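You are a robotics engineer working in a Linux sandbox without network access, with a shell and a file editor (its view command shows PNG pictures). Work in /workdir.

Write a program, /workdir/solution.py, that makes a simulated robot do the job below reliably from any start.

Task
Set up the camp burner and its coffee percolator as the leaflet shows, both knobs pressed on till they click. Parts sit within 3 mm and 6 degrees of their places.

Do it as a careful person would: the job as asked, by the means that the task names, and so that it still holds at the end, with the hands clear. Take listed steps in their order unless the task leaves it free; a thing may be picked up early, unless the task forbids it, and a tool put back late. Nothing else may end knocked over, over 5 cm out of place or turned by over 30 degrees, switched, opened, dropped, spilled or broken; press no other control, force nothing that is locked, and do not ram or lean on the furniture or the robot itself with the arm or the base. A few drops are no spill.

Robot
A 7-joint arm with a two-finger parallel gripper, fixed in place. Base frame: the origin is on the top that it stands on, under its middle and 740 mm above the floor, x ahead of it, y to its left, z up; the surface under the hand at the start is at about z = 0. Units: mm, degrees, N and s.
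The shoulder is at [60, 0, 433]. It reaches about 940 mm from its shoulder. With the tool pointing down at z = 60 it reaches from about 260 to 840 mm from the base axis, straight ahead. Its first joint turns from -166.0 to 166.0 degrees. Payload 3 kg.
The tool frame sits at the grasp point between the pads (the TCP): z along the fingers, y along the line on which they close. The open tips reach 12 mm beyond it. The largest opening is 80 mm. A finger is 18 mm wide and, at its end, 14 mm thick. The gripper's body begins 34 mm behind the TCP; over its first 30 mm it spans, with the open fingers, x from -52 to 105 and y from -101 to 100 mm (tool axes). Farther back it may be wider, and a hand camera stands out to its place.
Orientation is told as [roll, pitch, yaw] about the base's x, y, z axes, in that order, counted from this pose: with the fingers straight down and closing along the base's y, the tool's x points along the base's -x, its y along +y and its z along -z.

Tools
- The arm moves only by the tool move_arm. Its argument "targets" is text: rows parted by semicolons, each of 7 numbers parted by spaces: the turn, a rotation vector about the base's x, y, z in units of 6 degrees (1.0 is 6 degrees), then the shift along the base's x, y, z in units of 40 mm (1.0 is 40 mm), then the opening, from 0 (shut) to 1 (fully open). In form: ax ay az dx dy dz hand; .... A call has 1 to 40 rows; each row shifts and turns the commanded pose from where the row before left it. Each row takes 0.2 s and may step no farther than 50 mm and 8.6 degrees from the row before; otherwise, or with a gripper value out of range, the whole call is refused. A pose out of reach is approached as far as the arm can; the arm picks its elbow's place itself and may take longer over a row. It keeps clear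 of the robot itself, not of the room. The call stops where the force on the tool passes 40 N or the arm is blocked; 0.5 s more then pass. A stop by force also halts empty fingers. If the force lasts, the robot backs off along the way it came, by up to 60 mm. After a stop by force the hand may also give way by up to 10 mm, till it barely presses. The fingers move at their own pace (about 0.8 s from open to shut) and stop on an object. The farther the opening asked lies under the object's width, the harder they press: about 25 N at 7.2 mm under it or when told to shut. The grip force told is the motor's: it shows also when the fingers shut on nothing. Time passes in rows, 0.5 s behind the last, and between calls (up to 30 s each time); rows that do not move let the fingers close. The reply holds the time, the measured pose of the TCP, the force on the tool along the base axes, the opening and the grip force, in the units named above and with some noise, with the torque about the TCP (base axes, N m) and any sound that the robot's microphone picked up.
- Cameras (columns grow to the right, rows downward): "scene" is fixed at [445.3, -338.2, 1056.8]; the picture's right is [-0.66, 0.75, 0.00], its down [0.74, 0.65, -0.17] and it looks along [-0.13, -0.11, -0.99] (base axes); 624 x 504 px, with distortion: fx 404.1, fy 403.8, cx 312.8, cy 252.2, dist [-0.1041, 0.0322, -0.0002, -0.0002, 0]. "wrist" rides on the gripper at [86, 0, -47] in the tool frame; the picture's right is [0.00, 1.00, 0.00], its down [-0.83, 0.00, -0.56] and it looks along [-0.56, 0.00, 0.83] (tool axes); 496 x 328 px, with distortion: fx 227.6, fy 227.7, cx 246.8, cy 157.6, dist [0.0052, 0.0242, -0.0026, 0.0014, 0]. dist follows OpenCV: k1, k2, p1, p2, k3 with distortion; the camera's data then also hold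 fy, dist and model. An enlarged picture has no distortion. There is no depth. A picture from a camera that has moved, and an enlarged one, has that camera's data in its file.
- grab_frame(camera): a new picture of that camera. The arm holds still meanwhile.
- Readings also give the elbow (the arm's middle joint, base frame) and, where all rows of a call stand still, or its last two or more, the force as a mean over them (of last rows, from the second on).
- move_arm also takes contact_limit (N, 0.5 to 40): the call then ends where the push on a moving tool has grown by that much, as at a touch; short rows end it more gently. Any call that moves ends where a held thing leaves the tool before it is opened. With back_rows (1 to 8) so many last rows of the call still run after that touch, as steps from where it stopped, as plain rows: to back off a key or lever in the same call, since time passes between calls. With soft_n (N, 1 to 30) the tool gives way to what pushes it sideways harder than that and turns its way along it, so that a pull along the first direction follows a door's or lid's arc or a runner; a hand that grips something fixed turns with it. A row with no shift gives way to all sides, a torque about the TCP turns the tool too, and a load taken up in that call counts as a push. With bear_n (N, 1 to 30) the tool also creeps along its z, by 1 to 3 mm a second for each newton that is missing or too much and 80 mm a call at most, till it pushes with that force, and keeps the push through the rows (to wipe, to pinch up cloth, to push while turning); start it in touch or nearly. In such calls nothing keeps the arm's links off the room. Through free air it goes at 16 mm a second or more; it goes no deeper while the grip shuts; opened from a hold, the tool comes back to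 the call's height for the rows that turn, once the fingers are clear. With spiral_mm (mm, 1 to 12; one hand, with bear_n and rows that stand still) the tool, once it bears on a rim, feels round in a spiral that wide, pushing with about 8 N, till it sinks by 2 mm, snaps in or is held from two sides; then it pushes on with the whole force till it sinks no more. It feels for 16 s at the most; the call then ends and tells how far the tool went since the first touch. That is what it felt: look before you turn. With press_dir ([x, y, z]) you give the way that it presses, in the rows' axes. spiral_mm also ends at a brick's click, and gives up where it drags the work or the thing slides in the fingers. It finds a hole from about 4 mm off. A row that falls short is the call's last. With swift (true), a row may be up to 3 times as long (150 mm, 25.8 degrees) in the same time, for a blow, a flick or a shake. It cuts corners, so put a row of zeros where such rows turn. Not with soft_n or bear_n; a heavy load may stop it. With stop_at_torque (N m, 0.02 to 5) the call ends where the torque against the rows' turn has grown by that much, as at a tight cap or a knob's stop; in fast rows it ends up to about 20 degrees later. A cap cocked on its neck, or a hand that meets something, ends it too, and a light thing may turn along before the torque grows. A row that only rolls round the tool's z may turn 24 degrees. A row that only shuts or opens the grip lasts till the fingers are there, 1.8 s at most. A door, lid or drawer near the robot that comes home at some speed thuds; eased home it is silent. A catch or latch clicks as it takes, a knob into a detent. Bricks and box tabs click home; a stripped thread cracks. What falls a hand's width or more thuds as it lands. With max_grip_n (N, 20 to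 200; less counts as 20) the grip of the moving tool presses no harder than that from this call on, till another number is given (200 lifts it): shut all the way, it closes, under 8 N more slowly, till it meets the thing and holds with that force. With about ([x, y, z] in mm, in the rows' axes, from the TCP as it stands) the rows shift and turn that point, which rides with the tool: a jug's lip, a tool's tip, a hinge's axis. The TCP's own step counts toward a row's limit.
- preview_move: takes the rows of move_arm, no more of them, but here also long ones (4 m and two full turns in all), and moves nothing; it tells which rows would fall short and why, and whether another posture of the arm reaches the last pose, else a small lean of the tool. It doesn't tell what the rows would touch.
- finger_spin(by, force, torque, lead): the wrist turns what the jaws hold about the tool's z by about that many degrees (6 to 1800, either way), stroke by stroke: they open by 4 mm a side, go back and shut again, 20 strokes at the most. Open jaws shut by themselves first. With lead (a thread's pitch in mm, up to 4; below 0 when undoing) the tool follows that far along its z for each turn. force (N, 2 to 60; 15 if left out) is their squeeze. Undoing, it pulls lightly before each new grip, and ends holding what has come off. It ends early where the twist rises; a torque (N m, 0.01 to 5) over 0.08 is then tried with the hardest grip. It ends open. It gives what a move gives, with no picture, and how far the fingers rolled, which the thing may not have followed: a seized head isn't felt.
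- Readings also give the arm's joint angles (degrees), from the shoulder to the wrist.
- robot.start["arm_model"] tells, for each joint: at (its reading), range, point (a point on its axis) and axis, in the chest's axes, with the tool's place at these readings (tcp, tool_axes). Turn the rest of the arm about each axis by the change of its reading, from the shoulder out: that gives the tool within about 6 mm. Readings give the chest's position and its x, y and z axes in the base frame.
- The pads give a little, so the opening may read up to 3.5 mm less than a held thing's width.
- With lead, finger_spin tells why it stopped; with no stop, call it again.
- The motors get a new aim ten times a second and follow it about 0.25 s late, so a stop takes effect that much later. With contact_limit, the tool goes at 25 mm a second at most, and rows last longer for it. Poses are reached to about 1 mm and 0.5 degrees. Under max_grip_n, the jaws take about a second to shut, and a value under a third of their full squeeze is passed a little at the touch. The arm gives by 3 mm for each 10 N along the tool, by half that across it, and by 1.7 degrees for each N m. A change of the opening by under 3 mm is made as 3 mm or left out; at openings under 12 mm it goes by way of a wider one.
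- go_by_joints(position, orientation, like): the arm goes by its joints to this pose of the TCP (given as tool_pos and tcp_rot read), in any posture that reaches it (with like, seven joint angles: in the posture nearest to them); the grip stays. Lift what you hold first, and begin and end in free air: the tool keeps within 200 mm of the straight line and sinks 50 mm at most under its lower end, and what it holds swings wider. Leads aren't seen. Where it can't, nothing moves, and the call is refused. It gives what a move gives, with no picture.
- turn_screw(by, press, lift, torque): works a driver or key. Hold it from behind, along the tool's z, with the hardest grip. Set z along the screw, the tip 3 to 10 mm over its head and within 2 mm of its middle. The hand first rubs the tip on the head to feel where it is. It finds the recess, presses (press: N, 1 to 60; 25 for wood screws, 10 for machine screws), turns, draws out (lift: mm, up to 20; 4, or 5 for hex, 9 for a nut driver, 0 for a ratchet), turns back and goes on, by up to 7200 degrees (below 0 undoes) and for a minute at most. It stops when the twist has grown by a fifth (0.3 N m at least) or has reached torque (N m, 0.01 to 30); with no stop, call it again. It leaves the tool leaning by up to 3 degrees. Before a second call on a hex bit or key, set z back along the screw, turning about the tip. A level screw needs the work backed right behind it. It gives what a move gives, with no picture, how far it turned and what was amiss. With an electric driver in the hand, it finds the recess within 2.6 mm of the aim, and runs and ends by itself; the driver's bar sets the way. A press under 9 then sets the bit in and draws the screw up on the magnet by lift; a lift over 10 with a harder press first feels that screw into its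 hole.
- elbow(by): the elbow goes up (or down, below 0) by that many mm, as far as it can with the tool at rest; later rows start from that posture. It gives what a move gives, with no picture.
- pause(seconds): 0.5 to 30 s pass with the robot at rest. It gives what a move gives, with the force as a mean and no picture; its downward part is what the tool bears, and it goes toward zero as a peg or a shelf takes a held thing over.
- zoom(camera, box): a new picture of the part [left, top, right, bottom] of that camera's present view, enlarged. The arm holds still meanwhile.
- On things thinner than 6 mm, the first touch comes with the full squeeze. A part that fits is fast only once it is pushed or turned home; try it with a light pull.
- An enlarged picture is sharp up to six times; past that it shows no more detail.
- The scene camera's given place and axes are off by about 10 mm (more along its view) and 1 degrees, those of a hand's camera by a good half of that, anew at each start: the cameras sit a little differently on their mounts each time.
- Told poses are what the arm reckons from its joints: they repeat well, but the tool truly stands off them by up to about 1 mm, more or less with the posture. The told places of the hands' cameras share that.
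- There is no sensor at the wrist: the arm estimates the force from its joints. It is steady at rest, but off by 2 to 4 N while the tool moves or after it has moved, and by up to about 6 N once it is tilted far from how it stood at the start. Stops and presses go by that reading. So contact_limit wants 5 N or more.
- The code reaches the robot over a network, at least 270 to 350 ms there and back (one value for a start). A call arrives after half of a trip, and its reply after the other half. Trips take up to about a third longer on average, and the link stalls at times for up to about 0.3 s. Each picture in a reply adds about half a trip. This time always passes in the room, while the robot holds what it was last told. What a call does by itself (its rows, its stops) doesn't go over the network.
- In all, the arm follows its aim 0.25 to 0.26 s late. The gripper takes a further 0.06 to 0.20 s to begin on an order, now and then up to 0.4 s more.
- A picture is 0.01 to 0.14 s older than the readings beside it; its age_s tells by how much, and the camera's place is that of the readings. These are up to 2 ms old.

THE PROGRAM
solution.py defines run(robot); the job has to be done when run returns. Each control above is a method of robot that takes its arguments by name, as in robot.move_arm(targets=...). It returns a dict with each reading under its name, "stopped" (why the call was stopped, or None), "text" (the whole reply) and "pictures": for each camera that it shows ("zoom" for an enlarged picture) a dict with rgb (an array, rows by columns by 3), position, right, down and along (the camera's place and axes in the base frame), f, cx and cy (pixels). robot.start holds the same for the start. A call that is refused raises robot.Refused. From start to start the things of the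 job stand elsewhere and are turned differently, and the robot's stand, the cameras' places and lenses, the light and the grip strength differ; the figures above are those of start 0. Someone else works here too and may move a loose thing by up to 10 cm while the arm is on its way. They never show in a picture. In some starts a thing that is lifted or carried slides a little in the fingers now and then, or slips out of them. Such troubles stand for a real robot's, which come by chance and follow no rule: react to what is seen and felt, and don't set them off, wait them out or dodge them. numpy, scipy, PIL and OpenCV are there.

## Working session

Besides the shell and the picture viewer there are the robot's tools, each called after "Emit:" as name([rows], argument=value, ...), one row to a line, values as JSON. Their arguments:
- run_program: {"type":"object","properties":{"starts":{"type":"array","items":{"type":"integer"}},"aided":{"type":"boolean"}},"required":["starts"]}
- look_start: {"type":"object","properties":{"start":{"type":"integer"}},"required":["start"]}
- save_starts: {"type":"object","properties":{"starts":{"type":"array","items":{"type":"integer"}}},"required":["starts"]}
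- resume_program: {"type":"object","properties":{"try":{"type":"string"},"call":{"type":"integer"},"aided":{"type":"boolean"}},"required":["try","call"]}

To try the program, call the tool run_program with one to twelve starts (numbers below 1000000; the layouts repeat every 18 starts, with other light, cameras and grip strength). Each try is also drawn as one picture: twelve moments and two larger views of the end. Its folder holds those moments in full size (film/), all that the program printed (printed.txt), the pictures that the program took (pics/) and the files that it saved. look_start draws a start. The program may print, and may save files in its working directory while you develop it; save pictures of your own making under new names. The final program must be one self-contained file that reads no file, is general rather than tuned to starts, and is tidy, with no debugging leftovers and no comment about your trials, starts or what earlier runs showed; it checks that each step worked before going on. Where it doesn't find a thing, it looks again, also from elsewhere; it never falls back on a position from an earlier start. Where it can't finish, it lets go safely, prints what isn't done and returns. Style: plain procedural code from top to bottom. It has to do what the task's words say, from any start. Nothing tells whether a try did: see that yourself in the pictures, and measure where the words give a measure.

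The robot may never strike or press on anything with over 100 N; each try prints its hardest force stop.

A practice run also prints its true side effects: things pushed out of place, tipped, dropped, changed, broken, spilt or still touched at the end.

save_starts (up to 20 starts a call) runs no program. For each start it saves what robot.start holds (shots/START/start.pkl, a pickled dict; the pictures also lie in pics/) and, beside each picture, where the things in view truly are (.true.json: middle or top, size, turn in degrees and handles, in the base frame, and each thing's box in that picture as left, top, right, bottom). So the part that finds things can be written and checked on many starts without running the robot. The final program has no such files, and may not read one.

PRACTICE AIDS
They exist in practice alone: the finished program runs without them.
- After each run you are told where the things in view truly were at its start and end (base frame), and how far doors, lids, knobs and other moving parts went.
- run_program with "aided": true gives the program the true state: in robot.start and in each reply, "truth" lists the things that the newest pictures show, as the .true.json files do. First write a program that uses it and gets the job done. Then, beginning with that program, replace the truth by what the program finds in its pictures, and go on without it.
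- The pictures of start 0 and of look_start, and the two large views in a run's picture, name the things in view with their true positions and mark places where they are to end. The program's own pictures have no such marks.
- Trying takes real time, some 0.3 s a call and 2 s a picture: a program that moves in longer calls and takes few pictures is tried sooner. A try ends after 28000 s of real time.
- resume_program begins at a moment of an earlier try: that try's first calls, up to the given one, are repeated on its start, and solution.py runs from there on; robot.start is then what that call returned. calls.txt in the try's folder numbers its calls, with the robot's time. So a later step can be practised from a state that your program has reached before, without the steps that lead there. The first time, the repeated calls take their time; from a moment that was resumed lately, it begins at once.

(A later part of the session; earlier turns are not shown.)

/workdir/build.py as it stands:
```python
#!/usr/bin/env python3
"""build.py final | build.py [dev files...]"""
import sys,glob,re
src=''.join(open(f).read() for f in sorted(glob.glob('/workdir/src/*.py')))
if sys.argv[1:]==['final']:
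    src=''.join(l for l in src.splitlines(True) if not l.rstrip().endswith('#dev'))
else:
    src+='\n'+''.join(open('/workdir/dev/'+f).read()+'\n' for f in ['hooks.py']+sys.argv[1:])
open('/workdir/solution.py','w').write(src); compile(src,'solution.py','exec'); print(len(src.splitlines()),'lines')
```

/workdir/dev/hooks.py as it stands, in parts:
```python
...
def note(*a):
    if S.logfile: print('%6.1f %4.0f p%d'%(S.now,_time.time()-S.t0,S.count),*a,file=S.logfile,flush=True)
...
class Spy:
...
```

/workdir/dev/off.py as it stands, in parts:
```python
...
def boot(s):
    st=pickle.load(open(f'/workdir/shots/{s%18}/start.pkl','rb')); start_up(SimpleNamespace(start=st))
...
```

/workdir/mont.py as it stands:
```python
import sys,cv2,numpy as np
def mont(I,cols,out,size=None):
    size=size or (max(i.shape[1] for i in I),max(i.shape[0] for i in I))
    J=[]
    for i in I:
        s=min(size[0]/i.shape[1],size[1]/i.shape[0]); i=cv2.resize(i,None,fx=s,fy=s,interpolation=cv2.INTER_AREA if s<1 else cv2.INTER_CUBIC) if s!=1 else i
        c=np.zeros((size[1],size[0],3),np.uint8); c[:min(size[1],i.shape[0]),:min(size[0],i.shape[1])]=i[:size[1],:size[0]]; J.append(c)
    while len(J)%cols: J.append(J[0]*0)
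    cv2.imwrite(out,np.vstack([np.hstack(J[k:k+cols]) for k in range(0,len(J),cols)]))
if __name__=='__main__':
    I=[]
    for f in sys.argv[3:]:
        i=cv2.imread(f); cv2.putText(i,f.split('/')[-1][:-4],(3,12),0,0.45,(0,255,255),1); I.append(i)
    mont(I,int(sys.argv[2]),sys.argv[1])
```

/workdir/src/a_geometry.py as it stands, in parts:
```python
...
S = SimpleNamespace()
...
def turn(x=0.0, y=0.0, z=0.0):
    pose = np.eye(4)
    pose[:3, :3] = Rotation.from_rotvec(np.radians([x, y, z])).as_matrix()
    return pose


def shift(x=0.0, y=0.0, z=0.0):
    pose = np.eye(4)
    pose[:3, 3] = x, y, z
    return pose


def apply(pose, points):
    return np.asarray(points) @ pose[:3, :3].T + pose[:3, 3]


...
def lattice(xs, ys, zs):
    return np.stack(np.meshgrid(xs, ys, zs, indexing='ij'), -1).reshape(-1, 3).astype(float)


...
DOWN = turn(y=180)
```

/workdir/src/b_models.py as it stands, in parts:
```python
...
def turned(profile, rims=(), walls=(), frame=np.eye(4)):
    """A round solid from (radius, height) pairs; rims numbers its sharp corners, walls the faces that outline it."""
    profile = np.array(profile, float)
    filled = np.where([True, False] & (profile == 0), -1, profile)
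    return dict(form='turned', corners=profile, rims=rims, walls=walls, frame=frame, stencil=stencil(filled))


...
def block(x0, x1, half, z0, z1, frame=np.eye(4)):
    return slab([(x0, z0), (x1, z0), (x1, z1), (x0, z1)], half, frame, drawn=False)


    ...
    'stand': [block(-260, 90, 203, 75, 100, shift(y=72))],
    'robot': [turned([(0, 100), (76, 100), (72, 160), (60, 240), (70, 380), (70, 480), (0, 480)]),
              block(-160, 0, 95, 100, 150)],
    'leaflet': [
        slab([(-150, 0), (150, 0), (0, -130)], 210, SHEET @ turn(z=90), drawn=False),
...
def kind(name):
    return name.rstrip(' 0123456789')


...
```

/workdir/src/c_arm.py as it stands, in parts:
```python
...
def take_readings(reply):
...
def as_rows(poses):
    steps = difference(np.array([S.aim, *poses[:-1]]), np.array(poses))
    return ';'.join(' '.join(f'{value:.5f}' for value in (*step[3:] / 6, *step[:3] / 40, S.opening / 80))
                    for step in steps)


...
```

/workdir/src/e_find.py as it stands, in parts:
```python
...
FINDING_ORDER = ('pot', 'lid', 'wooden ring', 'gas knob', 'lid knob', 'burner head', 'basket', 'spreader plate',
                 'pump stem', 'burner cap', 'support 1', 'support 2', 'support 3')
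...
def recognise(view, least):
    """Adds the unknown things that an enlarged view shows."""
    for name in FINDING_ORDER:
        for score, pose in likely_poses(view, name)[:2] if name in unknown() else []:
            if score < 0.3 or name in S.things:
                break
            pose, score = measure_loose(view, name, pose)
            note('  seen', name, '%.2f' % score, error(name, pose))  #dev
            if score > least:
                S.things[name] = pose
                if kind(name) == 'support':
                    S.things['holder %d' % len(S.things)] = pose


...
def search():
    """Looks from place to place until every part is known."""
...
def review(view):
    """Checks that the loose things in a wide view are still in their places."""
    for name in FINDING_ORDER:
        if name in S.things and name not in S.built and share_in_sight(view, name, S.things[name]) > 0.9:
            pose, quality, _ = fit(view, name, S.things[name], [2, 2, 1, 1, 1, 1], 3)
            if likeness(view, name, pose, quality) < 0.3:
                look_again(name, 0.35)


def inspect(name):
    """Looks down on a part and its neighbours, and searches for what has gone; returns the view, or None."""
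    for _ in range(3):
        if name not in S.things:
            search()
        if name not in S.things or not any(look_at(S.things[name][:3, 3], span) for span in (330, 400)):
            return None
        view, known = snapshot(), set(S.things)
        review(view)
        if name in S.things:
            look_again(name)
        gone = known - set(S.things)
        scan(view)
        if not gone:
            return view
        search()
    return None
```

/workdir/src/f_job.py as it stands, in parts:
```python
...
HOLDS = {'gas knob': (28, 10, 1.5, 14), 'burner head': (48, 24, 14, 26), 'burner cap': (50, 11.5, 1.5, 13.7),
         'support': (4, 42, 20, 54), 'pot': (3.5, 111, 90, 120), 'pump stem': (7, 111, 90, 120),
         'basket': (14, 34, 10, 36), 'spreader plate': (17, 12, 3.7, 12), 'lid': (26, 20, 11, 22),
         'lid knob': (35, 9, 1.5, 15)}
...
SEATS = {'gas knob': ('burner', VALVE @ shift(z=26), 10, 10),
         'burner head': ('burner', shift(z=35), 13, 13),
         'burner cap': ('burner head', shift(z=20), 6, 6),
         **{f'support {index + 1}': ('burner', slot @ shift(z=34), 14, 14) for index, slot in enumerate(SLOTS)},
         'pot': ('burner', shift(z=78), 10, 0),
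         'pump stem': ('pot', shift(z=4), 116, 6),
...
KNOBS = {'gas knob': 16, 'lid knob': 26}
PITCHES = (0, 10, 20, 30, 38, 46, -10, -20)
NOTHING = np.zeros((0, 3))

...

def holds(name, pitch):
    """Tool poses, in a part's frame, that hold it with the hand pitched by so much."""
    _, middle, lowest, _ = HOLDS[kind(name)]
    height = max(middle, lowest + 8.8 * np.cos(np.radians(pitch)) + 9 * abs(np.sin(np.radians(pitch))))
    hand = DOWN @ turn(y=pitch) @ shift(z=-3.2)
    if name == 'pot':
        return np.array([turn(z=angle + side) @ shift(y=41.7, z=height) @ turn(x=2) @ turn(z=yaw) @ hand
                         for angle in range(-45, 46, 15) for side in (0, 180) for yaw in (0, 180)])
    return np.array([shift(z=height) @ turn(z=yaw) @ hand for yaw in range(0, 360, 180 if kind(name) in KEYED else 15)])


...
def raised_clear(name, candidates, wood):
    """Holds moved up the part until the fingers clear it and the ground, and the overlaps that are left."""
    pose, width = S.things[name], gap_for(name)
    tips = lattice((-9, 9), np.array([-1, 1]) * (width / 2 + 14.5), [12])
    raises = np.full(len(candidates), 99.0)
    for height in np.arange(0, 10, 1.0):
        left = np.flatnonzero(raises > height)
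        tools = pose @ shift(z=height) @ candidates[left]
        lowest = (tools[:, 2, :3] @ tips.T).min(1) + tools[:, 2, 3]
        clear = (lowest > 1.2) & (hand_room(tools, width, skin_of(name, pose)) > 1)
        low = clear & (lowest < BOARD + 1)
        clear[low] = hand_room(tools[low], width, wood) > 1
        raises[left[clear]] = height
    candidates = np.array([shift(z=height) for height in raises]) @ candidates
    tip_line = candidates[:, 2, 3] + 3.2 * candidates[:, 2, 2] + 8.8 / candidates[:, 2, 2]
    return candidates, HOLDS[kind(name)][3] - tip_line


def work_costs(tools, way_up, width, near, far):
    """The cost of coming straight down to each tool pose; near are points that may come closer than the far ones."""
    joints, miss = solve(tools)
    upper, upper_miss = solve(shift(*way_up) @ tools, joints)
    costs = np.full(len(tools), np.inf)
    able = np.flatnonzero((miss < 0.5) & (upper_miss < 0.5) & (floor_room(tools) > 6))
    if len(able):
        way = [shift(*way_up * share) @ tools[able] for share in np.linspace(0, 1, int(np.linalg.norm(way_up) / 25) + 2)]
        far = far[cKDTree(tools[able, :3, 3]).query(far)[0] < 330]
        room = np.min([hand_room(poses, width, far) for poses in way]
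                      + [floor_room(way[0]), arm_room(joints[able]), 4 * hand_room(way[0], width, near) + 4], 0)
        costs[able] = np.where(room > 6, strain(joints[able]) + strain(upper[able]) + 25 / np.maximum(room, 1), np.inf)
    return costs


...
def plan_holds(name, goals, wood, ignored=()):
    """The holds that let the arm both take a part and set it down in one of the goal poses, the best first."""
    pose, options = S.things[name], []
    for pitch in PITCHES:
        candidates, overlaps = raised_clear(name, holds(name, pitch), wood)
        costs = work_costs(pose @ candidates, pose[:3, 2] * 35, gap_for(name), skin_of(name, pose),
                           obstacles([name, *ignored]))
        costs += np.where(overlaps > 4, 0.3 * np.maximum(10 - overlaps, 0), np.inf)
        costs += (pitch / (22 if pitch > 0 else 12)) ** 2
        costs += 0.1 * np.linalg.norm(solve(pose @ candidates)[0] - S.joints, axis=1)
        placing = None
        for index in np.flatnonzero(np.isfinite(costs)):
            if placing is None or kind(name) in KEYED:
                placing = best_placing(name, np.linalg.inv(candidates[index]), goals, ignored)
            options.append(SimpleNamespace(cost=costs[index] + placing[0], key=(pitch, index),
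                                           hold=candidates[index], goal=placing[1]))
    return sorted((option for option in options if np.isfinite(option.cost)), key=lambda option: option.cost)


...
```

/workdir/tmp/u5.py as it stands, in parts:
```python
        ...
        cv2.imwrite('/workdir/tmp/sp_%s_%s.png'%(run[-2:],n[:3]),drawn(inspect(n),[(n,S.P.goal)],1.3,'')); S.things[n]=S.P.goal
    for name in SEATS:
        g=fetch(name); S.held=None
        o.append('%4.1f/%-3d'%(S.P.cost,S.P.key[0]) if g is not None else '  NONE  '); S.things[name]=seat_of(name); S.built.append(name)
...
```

```bash
cd /workdir; cut -c1-150 runs/015_start36/log.txt; echo; tail -n 40 runs/015_start37/log.txt | cut -c1-150
```

```text
   2.3    2 p0 travel [ 288. -426.  373.] 31
   9.4   11 p2 burner 0.67 0.89
   9.4   11 p2 travel [ 161. -442.  373.] 21
  17.4   17 p4 travel [ 160. -474.  197.] 14
  22.2   21 p5 travel [ 117. -486.  191.] 46
  33.7   29 p6 travel [ 172. -528.  191.] 20
  39.1   37 p7 mount [ 0.12  3.57 -4.75  0.57  0.08 -0.  ] misfit 0.5
  39.1   42 p7 leaflet 0.10
  39.1   42 p7 travel [ 189. -292.  333.] 19
  51.6   54 p8  zoom for pot 0.69
  51.6   60 p9   seen pot 0.89 err [ 0.  -0.7 -0.2] tilt 0/0 yaw 0
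  51.6   61 p9   seen lid 0.96 err [ 0.3  0.6 -0. ] tilt 0/0
  51.6   62 p9   seen basket 0.88 err [-0.   0.4 -0.1] tilt 0/0
  51.6   63 p9   seen pump stem 0.28 err [-101.   339.7   -8. ] tilt 25/0 WRONG
  51.6   70 p9  zoom for spreader plate 0.84
  51.6   80 p10   seen spreader plate 0.86 err [ 0.1  0.4 -0.1] tilt 0/0
  51.6   81 p10  zoom for pump stem 0.58
  51.6   84 p11   seen pump stem 0.19 err [339.4 396.7  -0. ] tilt 0/0 WRONG
  51.6   84 p11  zoom for pump stem 0.56
  51.6   86 p12  zoom for pump stem 0.52
  51.6   89 p13  zoom for support 1 0.38
  51.6   97 p14  zoom for support 1 0.24
  51.6  107 p15 travel [ 194. -704.  333.] 25
  93.8  115 p16  zoom for wooden ring 0.68
  93.8  118 p17   seen support 1 0.65 err [0.6 0.4 0. ] tilt 0/0 yaw -0
  93.8  119 p17  zoom for wooden ring 0.67
  93.8  121 p18   seen wooden ring 0.75 at [ 259. -728.    8.] tilt 0
  93.8  121 p18   seen burner cap 0.97 err [ 0.9  0.8 -0. ] tilt 0/0
  93.8  124 p18  zoom for gas knob 0.61
  93.8  127 p19   seen gas knob 0.93 err [ 0.8 -0.1 -0.3] tilt 0/0
  93.8  127 p19  zoom for lid knob 0.82
  93.8  129 p20   seen lid knob 0.82 err [1.4 0.  0.6] tilt 20/20
  93.8  131 p20  zoom for burner head 0.84
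  93.8  133 p21   seen burner head 0.88 err [ 0.8 -0.3 -0.2] tilt 0/0
  93.8  134 p21  zoom for pump stem 0.91
  93.8  136 p22   seen pump stem 0.84 err [ 0.7 -0.3 -0.1] tilt 0/0
  93.8  137 p22   seen support 2 0.37 err [-126.3  -61.2   -0. ] tilt 0/0 yaw -8 WRONG
  93.8  138 p22   seen support 3 0.37 err [-126.3  -61.2   -0. ] tilt 0/0 yaw -8 WRONG
  93.8  141 p22  zoom for support 2 0.64
  93.8  146 p23   seen support 2 0.68 err [0.7 0.4 0. ] tilt 0/0 yaw 0
  93.8  147 p23   seen support 3 0.68 err [0.7 0.3 0. ] tilt 0/0 yaw 0
  93.8  147 p23 travel [ 158. -634.  250.] 10
 118.3  152 p25 look gas knob 0.98 err [ 1.1 -0.5 -0.5] tilt 0/0
 118.3  152 p25 hold gas knob cost 2.7 (0, np.int64(13)) of 14
 118.3  152 p25 travel [ 116. -623.   56.] 29
 127.1  158 p26 look gas knob 0.87 err [ 0.3 -0.9 -0.1] tilt 0/0
 133.1  162 p26 down [ 0.5  1.1 -0.3  0.2  0.2  0.2]
 134.6  164 p26 shut 27.3
 137.1  169 p26 travel [ 250. -494.   79.] 33
 144.8  184 p27 in hand gas knob q 0.91 0.91 [-0.2  0.1  0.   0.1  0.1 -0. ] [-0.3  0.1  0.1  0.1  0.1  0. ]
 144.8  184 p27 target burner q 0.78 [ 0.6 -0.1  0.  -0.  -0.  -0. ]
 149.8  192 p27 entry [ 0.4 -0.4 -0.3  0.   0.2 -0.2]
 151.7  195 p27   < move_arm [249.9, -494.4, 40.6] [0.2, 0.5, 1.8]  stopped in row 4: the force on the tool changed by as much as was asked; the comma
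 151.7  195 p27 sunk [-0.2 -0.4  1.5  0.   0.2 -0.2] [0.2 0.5 1.8] 27.3 False
 155.9  199 p27 travel [ 250. -494.   79.] 3
 160.7  203 p27   < move_arm [250.1, -493.9, 55.8] [-1.5, 0.7, -0.2]  stopped in row 4: the force on the tool changed by as much as was asked; the com
 160.7  203 p27 pressed 12 [ 0.2 -0.   1.9 -0.1  0.   0.1] [-1.5  0.7 -0.2] False
 163.6  206 p27   < move_arm [250.1, -494.4, 54.8] [1.0, 1.1, 0.4]  heard: snap stopped in row 3: the force on the tool changed by as much as was aske
 163.6  206 p27 pressed 20 [ 0.2 -0.5  0.9 -0.1  0.   0.1] [1.  1.1 0.4] True
 168.0  210 p28 check gas knob q 0.87 0.87 [-0.1 -0.  -0.1  0.   0.1 -0. ] [-0.1 -0.  -0.2  0.   0.2 -0. ]
 168.0  210 p28 travel [ 131. -786.  250.] 22
 174.1  216 p30 look burner head 0.89 err [ 0.8 -0.5 -0.4] tilt 0/0
 174.1  217 p30 hold burner head cost 3.9 (20, np.int64(3)) of 20
 174.1  217 p30 travel [  95. -807.   71.] 14
 179.9  222 p31 look burner head 0.89 err [ 0.4 -0.3  0.1] tilt 0/0
 186.0  226 p31 down [-0.6  0.3 -0.3  0.   0.   0. ]
 187.9  229 p31 shut 46.8
 190.4  232 p31 travel [ 161. -485.  106.] 26
 196.7  242 p32 in hand burner head q 0.84 0.84 [-0.1  0.1 -0.   0.2 -0.   0.1] [-0.3  0.1  0.   0.2 -0.2  0.1]
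 196.7  242 p32 target burner q 0.91 [-0.2 -0.2  0.   0.  -0.   0. ]
 201.8  248 p32 entry [-0.1 -0.7 -0.3 -0.  -0.4  0.3]
 203.7  251 p32 sunk [-0.3 -0.  -0.3  0.1  0.1 -0.2] [0.6 0.1 5.1] 46.8 False
 208.2  257 p33 check burner head q 0.87 0.87 [-0.2  0.2 -0.2 -0.  -0.  -0. ] [-0.2  0.1 -0.2 -0.2  0.1 -0. ]
 208.2  257 p33 travel [ 259. -710.  251.] 19
 213.8  263 p35 look burner cap 0.95 err [ 1.   0.6 -0.3] tilt 0/0
 213.8  265 p35 travel [ 259. -710.  250.] 3
 218.9  269 p37 look burner cap 0.94 err [ 1.   0.6 -0.3] tilt 0/0
 226.1  277 p38 END

 294.4  336 p42 look burner cap 0.86 err [ 0.2 -0.2 -0.3] tilt 0/0
 294.4  337 p42 hold burner cap cost 7.7 (38, np.int64(0)) of 6
 294.4  337 p42 travel [179.  63.  59.] 19
 300.1  341 p42 travel [179.  63.  59.] 5
 301.2  342 p42 hold burner cap cost 7.8 (46, np.int64(1)) of 5
 301.2  342 p42 travel [179.  63.  59.] 7
 302.8  343 p42 travel [179.  63.  59.] 7
 303.9  345 p42 hold burner cap cost 7.8 (46, np.int64(0)) of 4
 303.9  345 p42 travel [180.  63.  59.] 5
 305.3  345 p42 travel [180.  63.  59.] 5
 306.4  346 p42 hold burner cap cost 7.9 (46, np.int64(23)) of 3
 306.4  346 p42 travel [179.  62.  59.] 9
 307.8  347 p42 travel [179.  62.  59.] 9
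 308.9  348 p42 hold burner cap cost 8.1 (38, np.int64(1)) of 2
 308.9  348 p42 travel [179.  63.  59.] 6
 310.2  349 p42 travel [179.  63.  59.] 6
 311.2  351 p42 hold burner cap cost 8.5 (38, np.int64(23)) of 1
 311.2  351 p42 travel [179.  62.  59.] 8
 312.6  352 p42 travel [179.  62.  59.] 8
 313.7  353 p42 travel [214.  84. 321.] 17
 318.4  358 p44 look burner cap 0.89 err [ 0.1  0.  -0.3] tilt 0/0
 318.4  359 p44 hold burner cap cost 7.7 (38, np.int64(0)) of 6
 318.4  359 p44 travel [179.  63.  59.] 19
 324.0  363 p44 travel [179.  63.  59.] 5
 325.1  364 p44 hold burner cap cost 7.8 (46, np.int64(0)) of 5
 325.1  364 p44 travel [179.  63.  59.] 5
 326.4  366 p44 travel [179.  63.  59.] 5
 327.6  367 p44 hold burner cap cost 7.8 (46, np.int64(1)) of 4
 327.6  367 p44 travel [179.  64.  59.] 7
 329.0  368 p44 travel [179.  64.  59.] 7
 330.0  369 p44 hold burner cap cost 7.9 (46, np.int64(23)) of 3
 330.0  369 p44 travel [179.  62.  59.] 8
 331.4  370 p44 travel [179.  62.  59.] 8
 332.4  371 p44 hold burner cap cost 8.1 (38, np.int64(1)) of 2
 332.4  371 p44 travel [179.  64.  59.] 6
 333.8  372 p44 travel [179.  64.  59.] 6
 334.9  373 p44 hold burner cap cost 8.5 (38, np.int64(23)) of 1
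 334.9  373 p44 travel [179.  63.  59.] 8
 336.3  374 p44 travel [179.  63.  59.] 8
 341.1  379 p45 END
```

```bash
cd /workdir; grep -n "burner cap" runs/015_start37/log.txt | head -8 | cut -c1-150; sed -n 60,80p runs/015_start37/calls.txt | cut -c1-260; ls runs/015_start37/film runs/015_start37/pics | head -40
```

```text
40:  90.7  128 p21  zoom for burner cap 0.77
41:  90.7  130 p22   seen burner cap 0.88 err [ 0.3 -0.5 -0.1] tilt 0/0
78: 200.6  250 p34 look burner cap 0.88 err [ 0.2 -0.  -0.4] tilt 0/0
79: 200.6  250 p34 hold burner cap cost 7.6 (38, np.int64(0)) of 6
82: 207.4  256 p34 hold burner cap cost 7.8 (46, np.int64(1)) of 5
85: 209.7  258 p34 hold burner cap cost 7.8 (46, np.int64(0)) of 4
88: 212.2  261 p34 hold burner cap cost 8.0 (46, np.int64(23)) of 3
91: 214.6  263 p34 hold burner cap cost 8.1 (38, np.int64(1)) of 2
60 152.0 s zoom
61 156.3 s move_arm
62 156.6 s grab_frame
63 157.2 s zoom
64 162.4 s move_arm
65 162.7 s preview_move
66 163.1 s zoom
67 165.1 s move_arm
68 166.8 s move_arm
69 168.5 s move_arm
70 170.2 s move_arm
71 172.6 s move_arm
72 181.4 s move_arm
73 181.9 s zoom
74 184.0 s move_arm
75 185.4 s move_arm
76 186.9 s move_arm
77 189.0 s move_arm
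78 190.2 s move_arm
79 193.2 s move_arm
80 193.5 s zoom
runs/015_start37/film:
00_0s.png
01_23s.png
02_58s.png
03_81s.png
04_102s.png
05_123s.png
06_145s.png
07_181s.png
08_218s.png
09_261s.png
10_310s.png
11_342s.png

runs/015_start37/pics:
000_scene.json
000_scene.png
000_wrist.json
000_wrist.png
004_wrist.json
004_wrist.png
005_zoom.json
005_zoom.png
008_wrist.json
008_wrist.png
009_zoom.json
009_zoom.png
011_zoom.json
011_zoom.png
014_zoom.json
014_zoom.png
018_zoom.json
018_zoom.png
021_wrist.json
021_wrist.png
022_zoom.json
022_zoom.png
023_zoom.json
023_zoom.png
025_zoom.json
```

View /workdir/runs/015_start37/film.png

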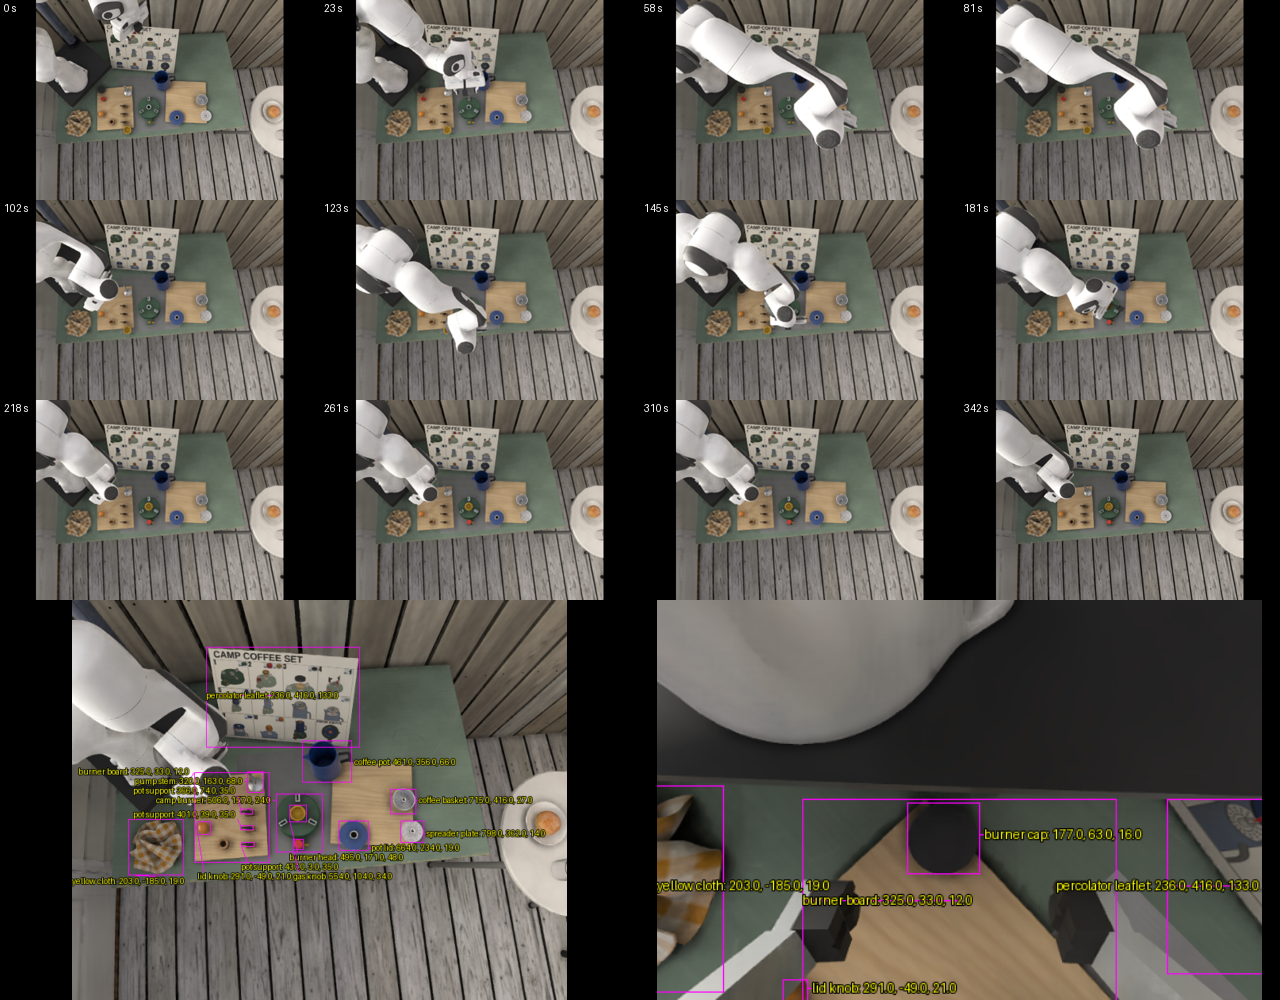

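```bash
cd /workdir; sed -n 81,90p runs/015_start37/calls.txt; cat > dev/x1.py <<'E'
def run(robot):
    robot=Spy(robot)
    st=robot.start
    S.robot=robot; S.aim=shift(z=-1e4); S.opening=63.; S.clicked=False
    take_readings(st); note(st['tool_pos'],st['tcp_rot'],st['joint angles'])
    P=shift(177,63,8)
    for pitch in (30,38,46):
        H=holds('burner cap',pitch)
        for i in (22,23,0,1,2,3,10,12,14):
            for h in (35,0):
                g=P@shift(z=h)@H[i]
                r=robot.preview_move(targets=as_rows([g]))
                note(pitch,i,h,r['text'][:330].replace('\n',' '))
E
./build.py x1.py
```

```text
81 200.6 s move_arm
82 201.0 s grab_frame
83 201.6 s zoom
84 206.3 s move_arm
85 207.4 s move_arm
86 208.7 s move_arm
87 209.7 s move_arm
88 211.1 s move_arm
89 212.2 s move_arm
90 213.6 s move_arm
1500 lines
```

Emit:
resume_program(try="015_start37", call=82, aided=true)

```text
start 37: the program ran to its end; ended at 219 s after 54 calls; force stops 0; side effects: none; picture: runs/016_start37/film.png
truly, at the start (base frame, mm): camp burner middle [506.0, 157.0, 24.0], turned 41.0 degrees; burner head middle [484.0, -18.0, 13.0], turned -148.0 degrees; burner cap middle [177.0, 63.0, 16.0], turned 60.0 degrees; pot support middle [437.0, 3.0, 35.0], turned 45.0 degrees; pot support middle [401.0, 39.0, 35.0], turned 45.0 degrees; pot support middle [366.0, 74.0, 35.0], turned 45.0 degrees; coffee pot middle [461.0, 356.0, 66.0], turned 46.0 degrees; pump stem middle [320.0, 163.0, 68.0], turned 155.0 degrees; coffee basket middle [715.0, 416.0, 27.0], turned 38.0 degrees; spreader plate middle [798.0, 362.0, 14.0], turned 114.0 degrees; pot lid middle [664.0, 234.0, 19.0], turned 111.0 degrees; gas knob middle [231.0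, 27.0, 16.0], turned -174.0 degrees; lid knob middle [291.0, -49.0, 21.0], turned 22.0 degrees; percolator leaflet middle [236.0, 416.0, 133.0], turned 35.0 degrees
truly, at the end (base frame, mm): camp burner middle [506.0, 157.0, 24.0], turned 42.0 degrees; burner head middle [495.0, 171.0, 48.0], turned 74.0 degrees; burner cap middle [177.0, 63.0, 16.0], turned 60.0 degrees; pot support middle [437.0, 3.0, 35.0], turned 45.0 degrees; pot support middle [401.0, 39.0, 35.0], turned 45.0 degrees; pot support middle [366.0, 74.0, 35.0], turned 45.0 degrees; coffee pot middle [461.0, 356.0, 66.0], turned 46.0 degrees; pump stem middle [320.0, 163.0, 68.0], turned 155.0 degrees; coffee basket middle [715.0, 416.0, 27.0], turned 38.0 degrees; spreader plate middle [798.0, 362.0, 14.0], turned 114.0 degrees; pot lid middle [664.0, 234.0, 19.0], turned 111.0 degrees; gas knob middle [554.0, 104.0, 34.0], turned 153.0 degrees; lid knob middle [291.0, -49.0, 21.0], turned 22.0 degrees; burner board middle [325.0, 33.0, 12.0], turned 45.0 degrees; percolator leaflet middle [236.0, 416.0, 133.0], turned 35.0 degrees; yellow cloth middle [203.0, -185.0, 19.0], its own corners [[200.0, -194.0, 1.0], [259.0, -119.0, 6.0], [245.0, -112.0, 23.0], [203.0, -290.0, 1.0]], 29% lying open
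```

```bash
cd /workdir; cut -c15-300 runs/016_start37/log.txt | awk 'NR<4 || NR%1==0' | sed 's/would fall short//; s/the arm would//' | cut -c1-230
```

```text
 [214.4, 84.5, 320.6] [0.2, 33.8, 30.3] [22.2, -37.1, 7.7, 168.5, 3.0, 82.2, -4.6]
 30 22 35 : row 1 (row 1:  meet the robot's body; short by 168.0 mm and 38.0 degrees; no clear posture reaches the last pose from here; it does with the tool turned by [-11.0, 7.0, 7.0] degrees about the base axes)
 30 22 0 : row 1 (row 1:  meet the robot's body; short by 196.0 mm and 40.0 degrees; no clear posture reaches the last pose from here; it does with the tool turned by [-11.0, 7.0, 7.0] degrees about the base axes)
 30 23 35 : row 1 (row 1:  meet the robot's body; short by 164.0 mm and 28.0 degrees; no clear posture reaches the last pose from here; it does with the tool turned by [-6.0, 13.0, 5.0] degrees about the base axes)
 30 23 0 : row 1 (row 1:  meet the robot's body; short by 192.0 mm and 29.0 degrees; no clear posture reaches the last pose from here; it does with the tool turned by [-13.0, 3.0, 7.0] degrees about the base axes)
 30 0 35 : row 1 (row 1:  meet the robot's body; short by 160.0 mm and 18.0 degrees; no clear posture reaches the last pose from here; it does with the tool turned by [-18.0, 21.0, 11.0] degrees about the base axes)
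 30 0 0 : row 1 (row 1:  meet the robot's body; short by 187.0 mm and 19.0 degrees; no clear posture reaches the last pose from here; it does with the tool turned by [-9.0, 11.0, 5.0] degrees about the base axes)
 30 1 35 : row 1 (row 1:  meet the robot's body; short by 156.0 mm and 9.0 degrees; no clear posture reaches the last pose from here; it does with the tool turned by [-23.0, 16.0, 11.0] degrees about the base axes)
 30 1 0 : row 1 (row 1:  meet the robot's body; short by 184.0 mm and 10.0 degrees; no clear posture reaches the last pose from here; it does with the tool turned by [-4.0, 15.0, 0.0] degrees about the base axes)
 30 2 35 : row 1 (row 1:  meet the robot's body; short by 154.0 mm and 2.0 degrees; no clear posture reaches the last pose from here; it does with the tool turned by [-15.0, 26.0, 0.0] degrees about the base axes)
 30 2 0 : row 1 (row 1:  meet the robot's body; short by 182.0 mm and 2.0 degrees; no clear posture reaches the last pose from here; it does with the tool turned by [-26.0, 9.0, 11.0] degrees about the base axes)
 30 3 35 : row 1 (row 1:  meet the robot's body; short by 154.0 mm and 9.0 degrees; no clear posture reaches the last pose from here)
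 30 3 0 : row 1 (row 1:  meet the robot's body; short by 182.0 mm and 10.0 degrees; no clear posture reaches the last pose from here; it does with the tool turned by [-2.0, 28.0, -11.0] degrees about the base axes)
 30 10 35 : row 1 (row 1:  meet the robot's body; short by 204.0 mm and 93.0 degrees; no clear posture reaches the last pose from here)
 30 10 0 : row 1 (row 1:  meet the robot's body; short by 230.0 mm and 92.0 degrees; no clear posture reaches the last pose from here)
 30 12 35 : row 1 (row 1:  meet the robot's body; short by 211.0 mm and 120.0 degrees; no clear posture reaches the last pose from here)
 30 12 0 : row 1 (row 1:  meet the robot's body; short by 239.0 mm and 120.0 degrees; no clear posture reaches the last pose from here)
 30 14 35 : row 1 (row 1:  meet the robot's body; short by 215.0 mm and 146.0 degrees; no clear posture reaches the last pose from here)
 30 14 0 : row 1 (row 1:  meet the robot's body; short by 244.0 mm and 147.0 degrees; no clear posture reaches the last pose from here)
 38 22 35 : row 1 (row 1:  meet the robot's body; short by 26.0 mm and 6.0 degrees; no clear posture reaches the last pose from here; it does with the tool turned by [-10.0, 6.0, 9.0] degrees about the base axes)
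 38 22 0 : row 1 (row 1:  meet the robot's body; short by 61.0 mm and 13.0 degrees; no clear posture reaches the last pose from here; it does with the tool turned by [-10.0, 6.0, 9.0] degrees about the base axes)
 38 23 35 : row 1 (row 1:  meet the robot's body; short by 48.0 mm and 9.0 degrees; no clear posture reaches the last pose from here; it does with the tool turned by [-11.0, 3.0, 9.0] degrees about the base axes)
 38 23 0 : row 1 (row 1:  meet the robot's body; short by 79.0 mm and 12.0 degrees; no clear posture reaches the last pose from here; it does with the tool turned by [-11.0, 3.0, 9.0] degrees about the base axes)
 38 0 35 : row 1 (row 1:  meet the robot's body; short by 54.0 mm and 6.0 degrees; no clear posture reaches the last pose from here; it does with the tool turned by [-8.0, 11.0, 6.0] degrees about the base axes)
 38 0 0 : row 1 (row 1:  meet the robot's body; short by 84.0 mm and 8.0 degrees; no clear posture reaches the last pose from here; it does with the tool turned by [-12.0, 0.0, 9.0] degrees about the base axes)
 38 1 35 : row 1 (row 1:  meet the robot's body; short by 54.0 mm and 4.0 degrees; no clear posture reaches the last pose from here; it does with the tool turned by [-11.0, 8.0, 6.0] degrees about the base axes)
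 38 1 0 : row 1 (row 1:  meet the robot's body; short by 84.0 mm and 5.0 degrees; no clear posture reaches the last pose from here; it does with the tool turned by [-11.0, 8.0, 6.0] degrees about the base axes)
 38 2 35 : row 1 (row 1:  meet the robot's body; short by 52.0 mm and 1.0 degrees; no clear posture reaches the last pose from here; it does with the tool turned by [-7.0, 13.0, 0.0] degrees about the base axes)
 38 2 0 : row 1 (row 1:  meet the robot's body; short by 81.0 mm and 1.0 degrees; no clear posture reaches the last pose from here; it does with the tool turned by [-13.0, 5.0, 6.0] degrees about the base axes)
 38 3 35 : row 1 (row 1:  meet the robot's body; short by 55.0 mm and 4.0 degrees; no clear posture reaches the last pose from here)
 38 3 0 : row 1 (row 1:  meet the robot's body; short by 86.0 mm and 5.0 degrees; no clear posture reaches the last pose from here; it does with the tool turned by [-21.0, 21.0, 0.0] degrees about the base axes)
 38 10 35 : row 1 (row 1:  meet the robot's body; short by 197.0 mm and 90.0 degrees; no clear posture reaches the last pose from here)
 38 10 0 : row 1 (row 1:  meet the robot's body; short by 203.0 mm and 81.0 degrees; no clear posture reaches the last pose from here)
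 38 12 35 : row 1 (row 1:  meet the robot's body; short by 209.0 mm and 118.0 degrees; no clear posture reaches the last pose from here)
 38 12 0 : row 1 (row 1:  meet the robot's body; short by 235.0 mm and 118.0 degrees; no clear posture reaches the last pose from here)
 38 14 35 : row 1 (row 1:  meet the robot's body; short by 216.0 mm and 146.0 degrees; no clear posture reaches the last pose from here)
 38 14 0 : row 1 (row 1:  meet the robot's body; short by 245.0 mm and 147.0 degrees; no clear posture reaches the last pose from here)
 46 22 35 : row 1 (row 1:  meet the robot's body; short by 18.0 mm and 4.0 degrees; no clear posture reaches the last pose from here; it does with the tool turned by [-9.0, 5.0, 11.0] degrees about the base axes)
 46 22 0 : row 1 (row 1:  meet the robot's body; short by 5.0 mm and 1.0 degrees; no clear posture reaches the last pose from here; it does with the tool turned by [-9.0, 5.0, 11.0] degrees about the base axes)
 46 23 35 every row is in reach
 46 23 0 every row is in reach
 46 0 35 : row 1 (row 1:  meet the robot's body; short by 23.0 mm and 3.0 degrees; no clear posture reaches the last pose from here; it does with the tool turned by [-10.0, 0.0, 11.0] degrees about the base axes)
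 46 0 0 : row 1 (row 1:  meet the robot's body; short by 45.0 mm and 5.0 degrees; another posture of the arm reaches the last pose)
 46 1 35 : row 1 (row 1:  meet the robot's body; short by 19.0 mm and 1.0 degrees; no clear posture reaches the last pose from here; it does with the tool turned by [-10.0, -3.0, 11.0] degrees about the base axes)
 46 1 0 every row is in reach
 46 2 35 : row 1 (row 1:  meet the robot's body; short by 34.0 mm and 2.0 degrees; no clear posture reaches the last pose from here; it does with the tool turned by [-7.0, 13.0, 0.0] degrees about the base axes)
 46 2 0 : row 1 (row 1:  meet the robot's body; short by 22.0 mm and 1.0 degrees; another posture of the arm reaches the last pose)
 46 3 35 : row 1 (row 1:  meet the robot's body; short by 51.0 mm and 3.0 degrees; no clear posture reaches the last pose from here; it does with the tool turned by [15.0, 15.0, -22.0] degrees about the base axes)
 46 3 0 : row 1 (row 1:  meet the robot's body; short by 83.0 mm and 5.0 degrees; no clear posture reaches the last pose from here; it does with the tool turned by [-25.0, 5.0, 15.0] degrees about the base axes)
 46 10 35 : row 1 (row 1:  meet the robot's body; short by 168.0 mm and 77.0 degrees; no clear posture reaches the last pose from here)
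 46 10 0 : row 1 (row 1:  meet the robot's body; short by 193.0 mm and 78.0 degrees; no clear posture reaches the last pose from here)
 46 12 35 : row 1 (row 1:  meet the robot's body; short by 205.0 mm and 116.0 degrees; no clear posture reaches the last pose from here)
 46 12 0 : row 1 (row 1:  meet the robot's body; short by 232.0 mm and 116.0 degrees; no clear posture reaches the last pose from here)
 46 14 35 : row 1 (row 1:  meet the robot's body; short by 216.0 mm and 146.0 degrees; no clear posture reaches the last pose from here)
 46 14 0 : row 1 (row 1:  meet the robot's body; short by 245.0 mm and 147.0 degrees; no clear posture reaches the last pose from here)
```

```bash
cd /workdir; python3 - <<'E'
p='src/b_models.py'; s=open(p).read()
old=s[s.index("    'robot': ["):s.index("    'leaflet': [")]
s=s.replace(old,"""    'robot': [turned([(0, 100), (95, 100), (95, 480), (0, 480)]), block(-160, 0, 95, 100, 150)],
""")
open(p,'w').write(s)

p='src/f_job.py'; s=open(p).read()
s=s.replace("PITCHES = (0, 10, 20, 30, 38, 46, -10, -20)\n","""# Ways to hold a part: the hand's pitch, and how far the pads stay back from the part's axis.
STYLES = [(0, 0), (10, 0), (20, 0), (30, 0), (38, 0), (46, 0), (-10, 0), (-20, 0), (38, 6), (47, 7)]
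""")
s=s.replace('''def holds(name, pitch):
    """Tool poses, in a part's frame, that hold it with the hand pitched by so much."""''','''def holds(name, pitch, back):
    """Tool poses, in a part's frame, that hold it in one of the styles."""''')
s=s.replace("hand = DOWN @ turn(y=pitch) @ shift(z=-3.2)","hand = shift(x=back) @ DOWN @ turn(y=pitch) @ shift(z=-3.2)")
old=s[s.index("    tip_line = "):s.index("def work_costs")]
s=s.replace(old,'''    axis = lattice([0], [0], np.arange(HOLDS[kind(name)][3] - 0.25, 0, -0.5))
    x, _, z = np.array([apply(np.linalg.inv(hold), axis) for hold in candidates]).T
    return candidates, 0.5 * ((np.abs(x) < 9) & (z > -5.5) & (z < 12)).sum(0)


''')
s=s.replace("""    for pitch in PITCHES:
        candidates, overlaps = raised_clear(name, holds(name, pitch), wood)""","""    for pitch, back in STYLES:
        candidates, overlaps = raised_clear(name, holds(name, pitch, back), wood)""")
s=s.replace("costs += (pitch / (22 if pitch > 0 else 12)) ** 2\n","costs += (pitch / (22 if pitch > 0 else 12)) ** 2 + back / 5\n")
s=s.replace("key=(pitch, index),","key=(pitch, back, int(index)),")
open(p,'w').write(s)

p='src/e_find.py'; s=open(p).read()
s=s.replace('''    for name in FINDING_ORDER:
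        if name in S.things and name not in S.built and share''','''    for name in SEATS:
        if name in S.things and name not in S.built and share''')
s=s.replace("Checks that the loose things in","Checks that the loose parts in")
s=s.replace('''        if not gone:
            return view
        search()
    return None
''','''        if not gone:
            break
        search()
    return view if name in S.things else None
''')
open(p,'w').write(s)
E
python3 - <<'E'
exec(open('/workdir/dev/off.py').read())
boot(1); h=holds('burner cap',47,7)[0]; print(h.round(2))
E
(python3 tmp/u5.py 0 & python3 tmp/u5.py 1; wait) 2>&1 | cut -c1-200
```

```text
[[-0.68  0.   -0.73  9.34]
 [ 0.    1.    0.    0.  ]
 [ 0.73  0.   -0.68 16.27]
 [ 0.    0.    0.    1.  ]]
18  2.6/0    3.8/20   2.6/10   2.7/0    2.4/0    3.0/10   2.3/0    1.8/0    9.1/30   5.2/10   3.3/0    2.1/10  19s
t1  5.2/30   2.0/10  11.2/47   2.3/0    4.3/10   2.4/0    1.9/0    2.0/10   2.8/0    6.3/20   3.6/10   3.5/20  25s 
      support 3: pump stem cost 2.2/10 [320. 163.   8.]->[290. 238.   0.]
21  4.8/20   2.1/0    3.4/20   2.4/0    2.5/0    2.4/0    2.1/0    1.8/0    7.4/20   4.7/0    3.3/0    2.9/10  24s 
      support 3: pump stem cost 1.8/0 [  93. -638.    8.]->[   3. -668.    0.]
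20 12.2/47   4.5/30   2.0/10   2.4/0    3.0/10   2.5/0    1.9/0    1.8/0    2.4/0    5.9/20   3.3/0    5.6/20  28s 
      burner head: pump stem cost 3.0/20 [ 287. -136.    8.]->[ 407. -346.    0.]
22  2.4/10   2.2/10   2.2/10   3.5/0    2.6/0    3.4/10   2.9/20   1.8/0   10.8/30   5.6/10   3.3/0    2.9/10  19s
23  3.2/10   2.9/20   7.5/38   2.5/0    2.6/0    2.8/10   2.7/10   1.9/0    6.0/20   4.7/0    3.4/0    3.6/10  32s 
      support 1: pot cost 2.9/10 [ 147. -338.    8.]->[ 207. -248.    8.]
25  2.0/0    2.2/10   2.2/0    2.9/0    2.8/0    3.3/10   2.7/10   1.8/0    7.4/20   4.6/0    3.3/0    5.6/30  20s
24  2.0/0    2.0/0    3.6/20   2.4/0    3.3/10   2.4/0    1.9/0    7.6/46   2.4/0    7.1/30   3.6/10   4.7/-10 24s
31 11.8/38   2.0/0    3.0/20   2.5/0    2.5/0    2.4/0    1.9/0    1.9/0    2.4/0    6.0/20   3.5/10   3.5/20  27s 
      gas knob: pump stem cost 2.6/20 [ 324. -116.    8.]->[ 399. -326.    0.]
28  4.4/20   2.5/10   2.4/0    2.5/0    2.5/0   11.1/38   2.9/20   1.8/0    6.5/20   4.7/0    3.3/0    3.0/0   26s 
      support 3: pot cost 3.0/20 [ 132. -303.    8.]->[ 147. -258.    8.]
33  2.8/10   2.3/10   2.4/0    2.8/0    2.5/0    3.3/10   3.0/20   1.8/0    9.5/30   5.0/10   3.3/0    3.3/20  20s
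34  2.7/10   2.2/0    2.3/10   7.1/20   2.5/0    6.1/30   1.9/0    1.9/0    9.0/30   4.9/10   3.3/0    4.4/20  23s
35  2.6/10   2.4/0    1.8/0    3.4/0    4.5/10   8.8/-20  1.9/0    2.0/0    3.1/10   8.7/30   3.6/10   4.0/20  22s
```

```bash
cd /workdir; ./build.py
```

```text
1487 lines
```

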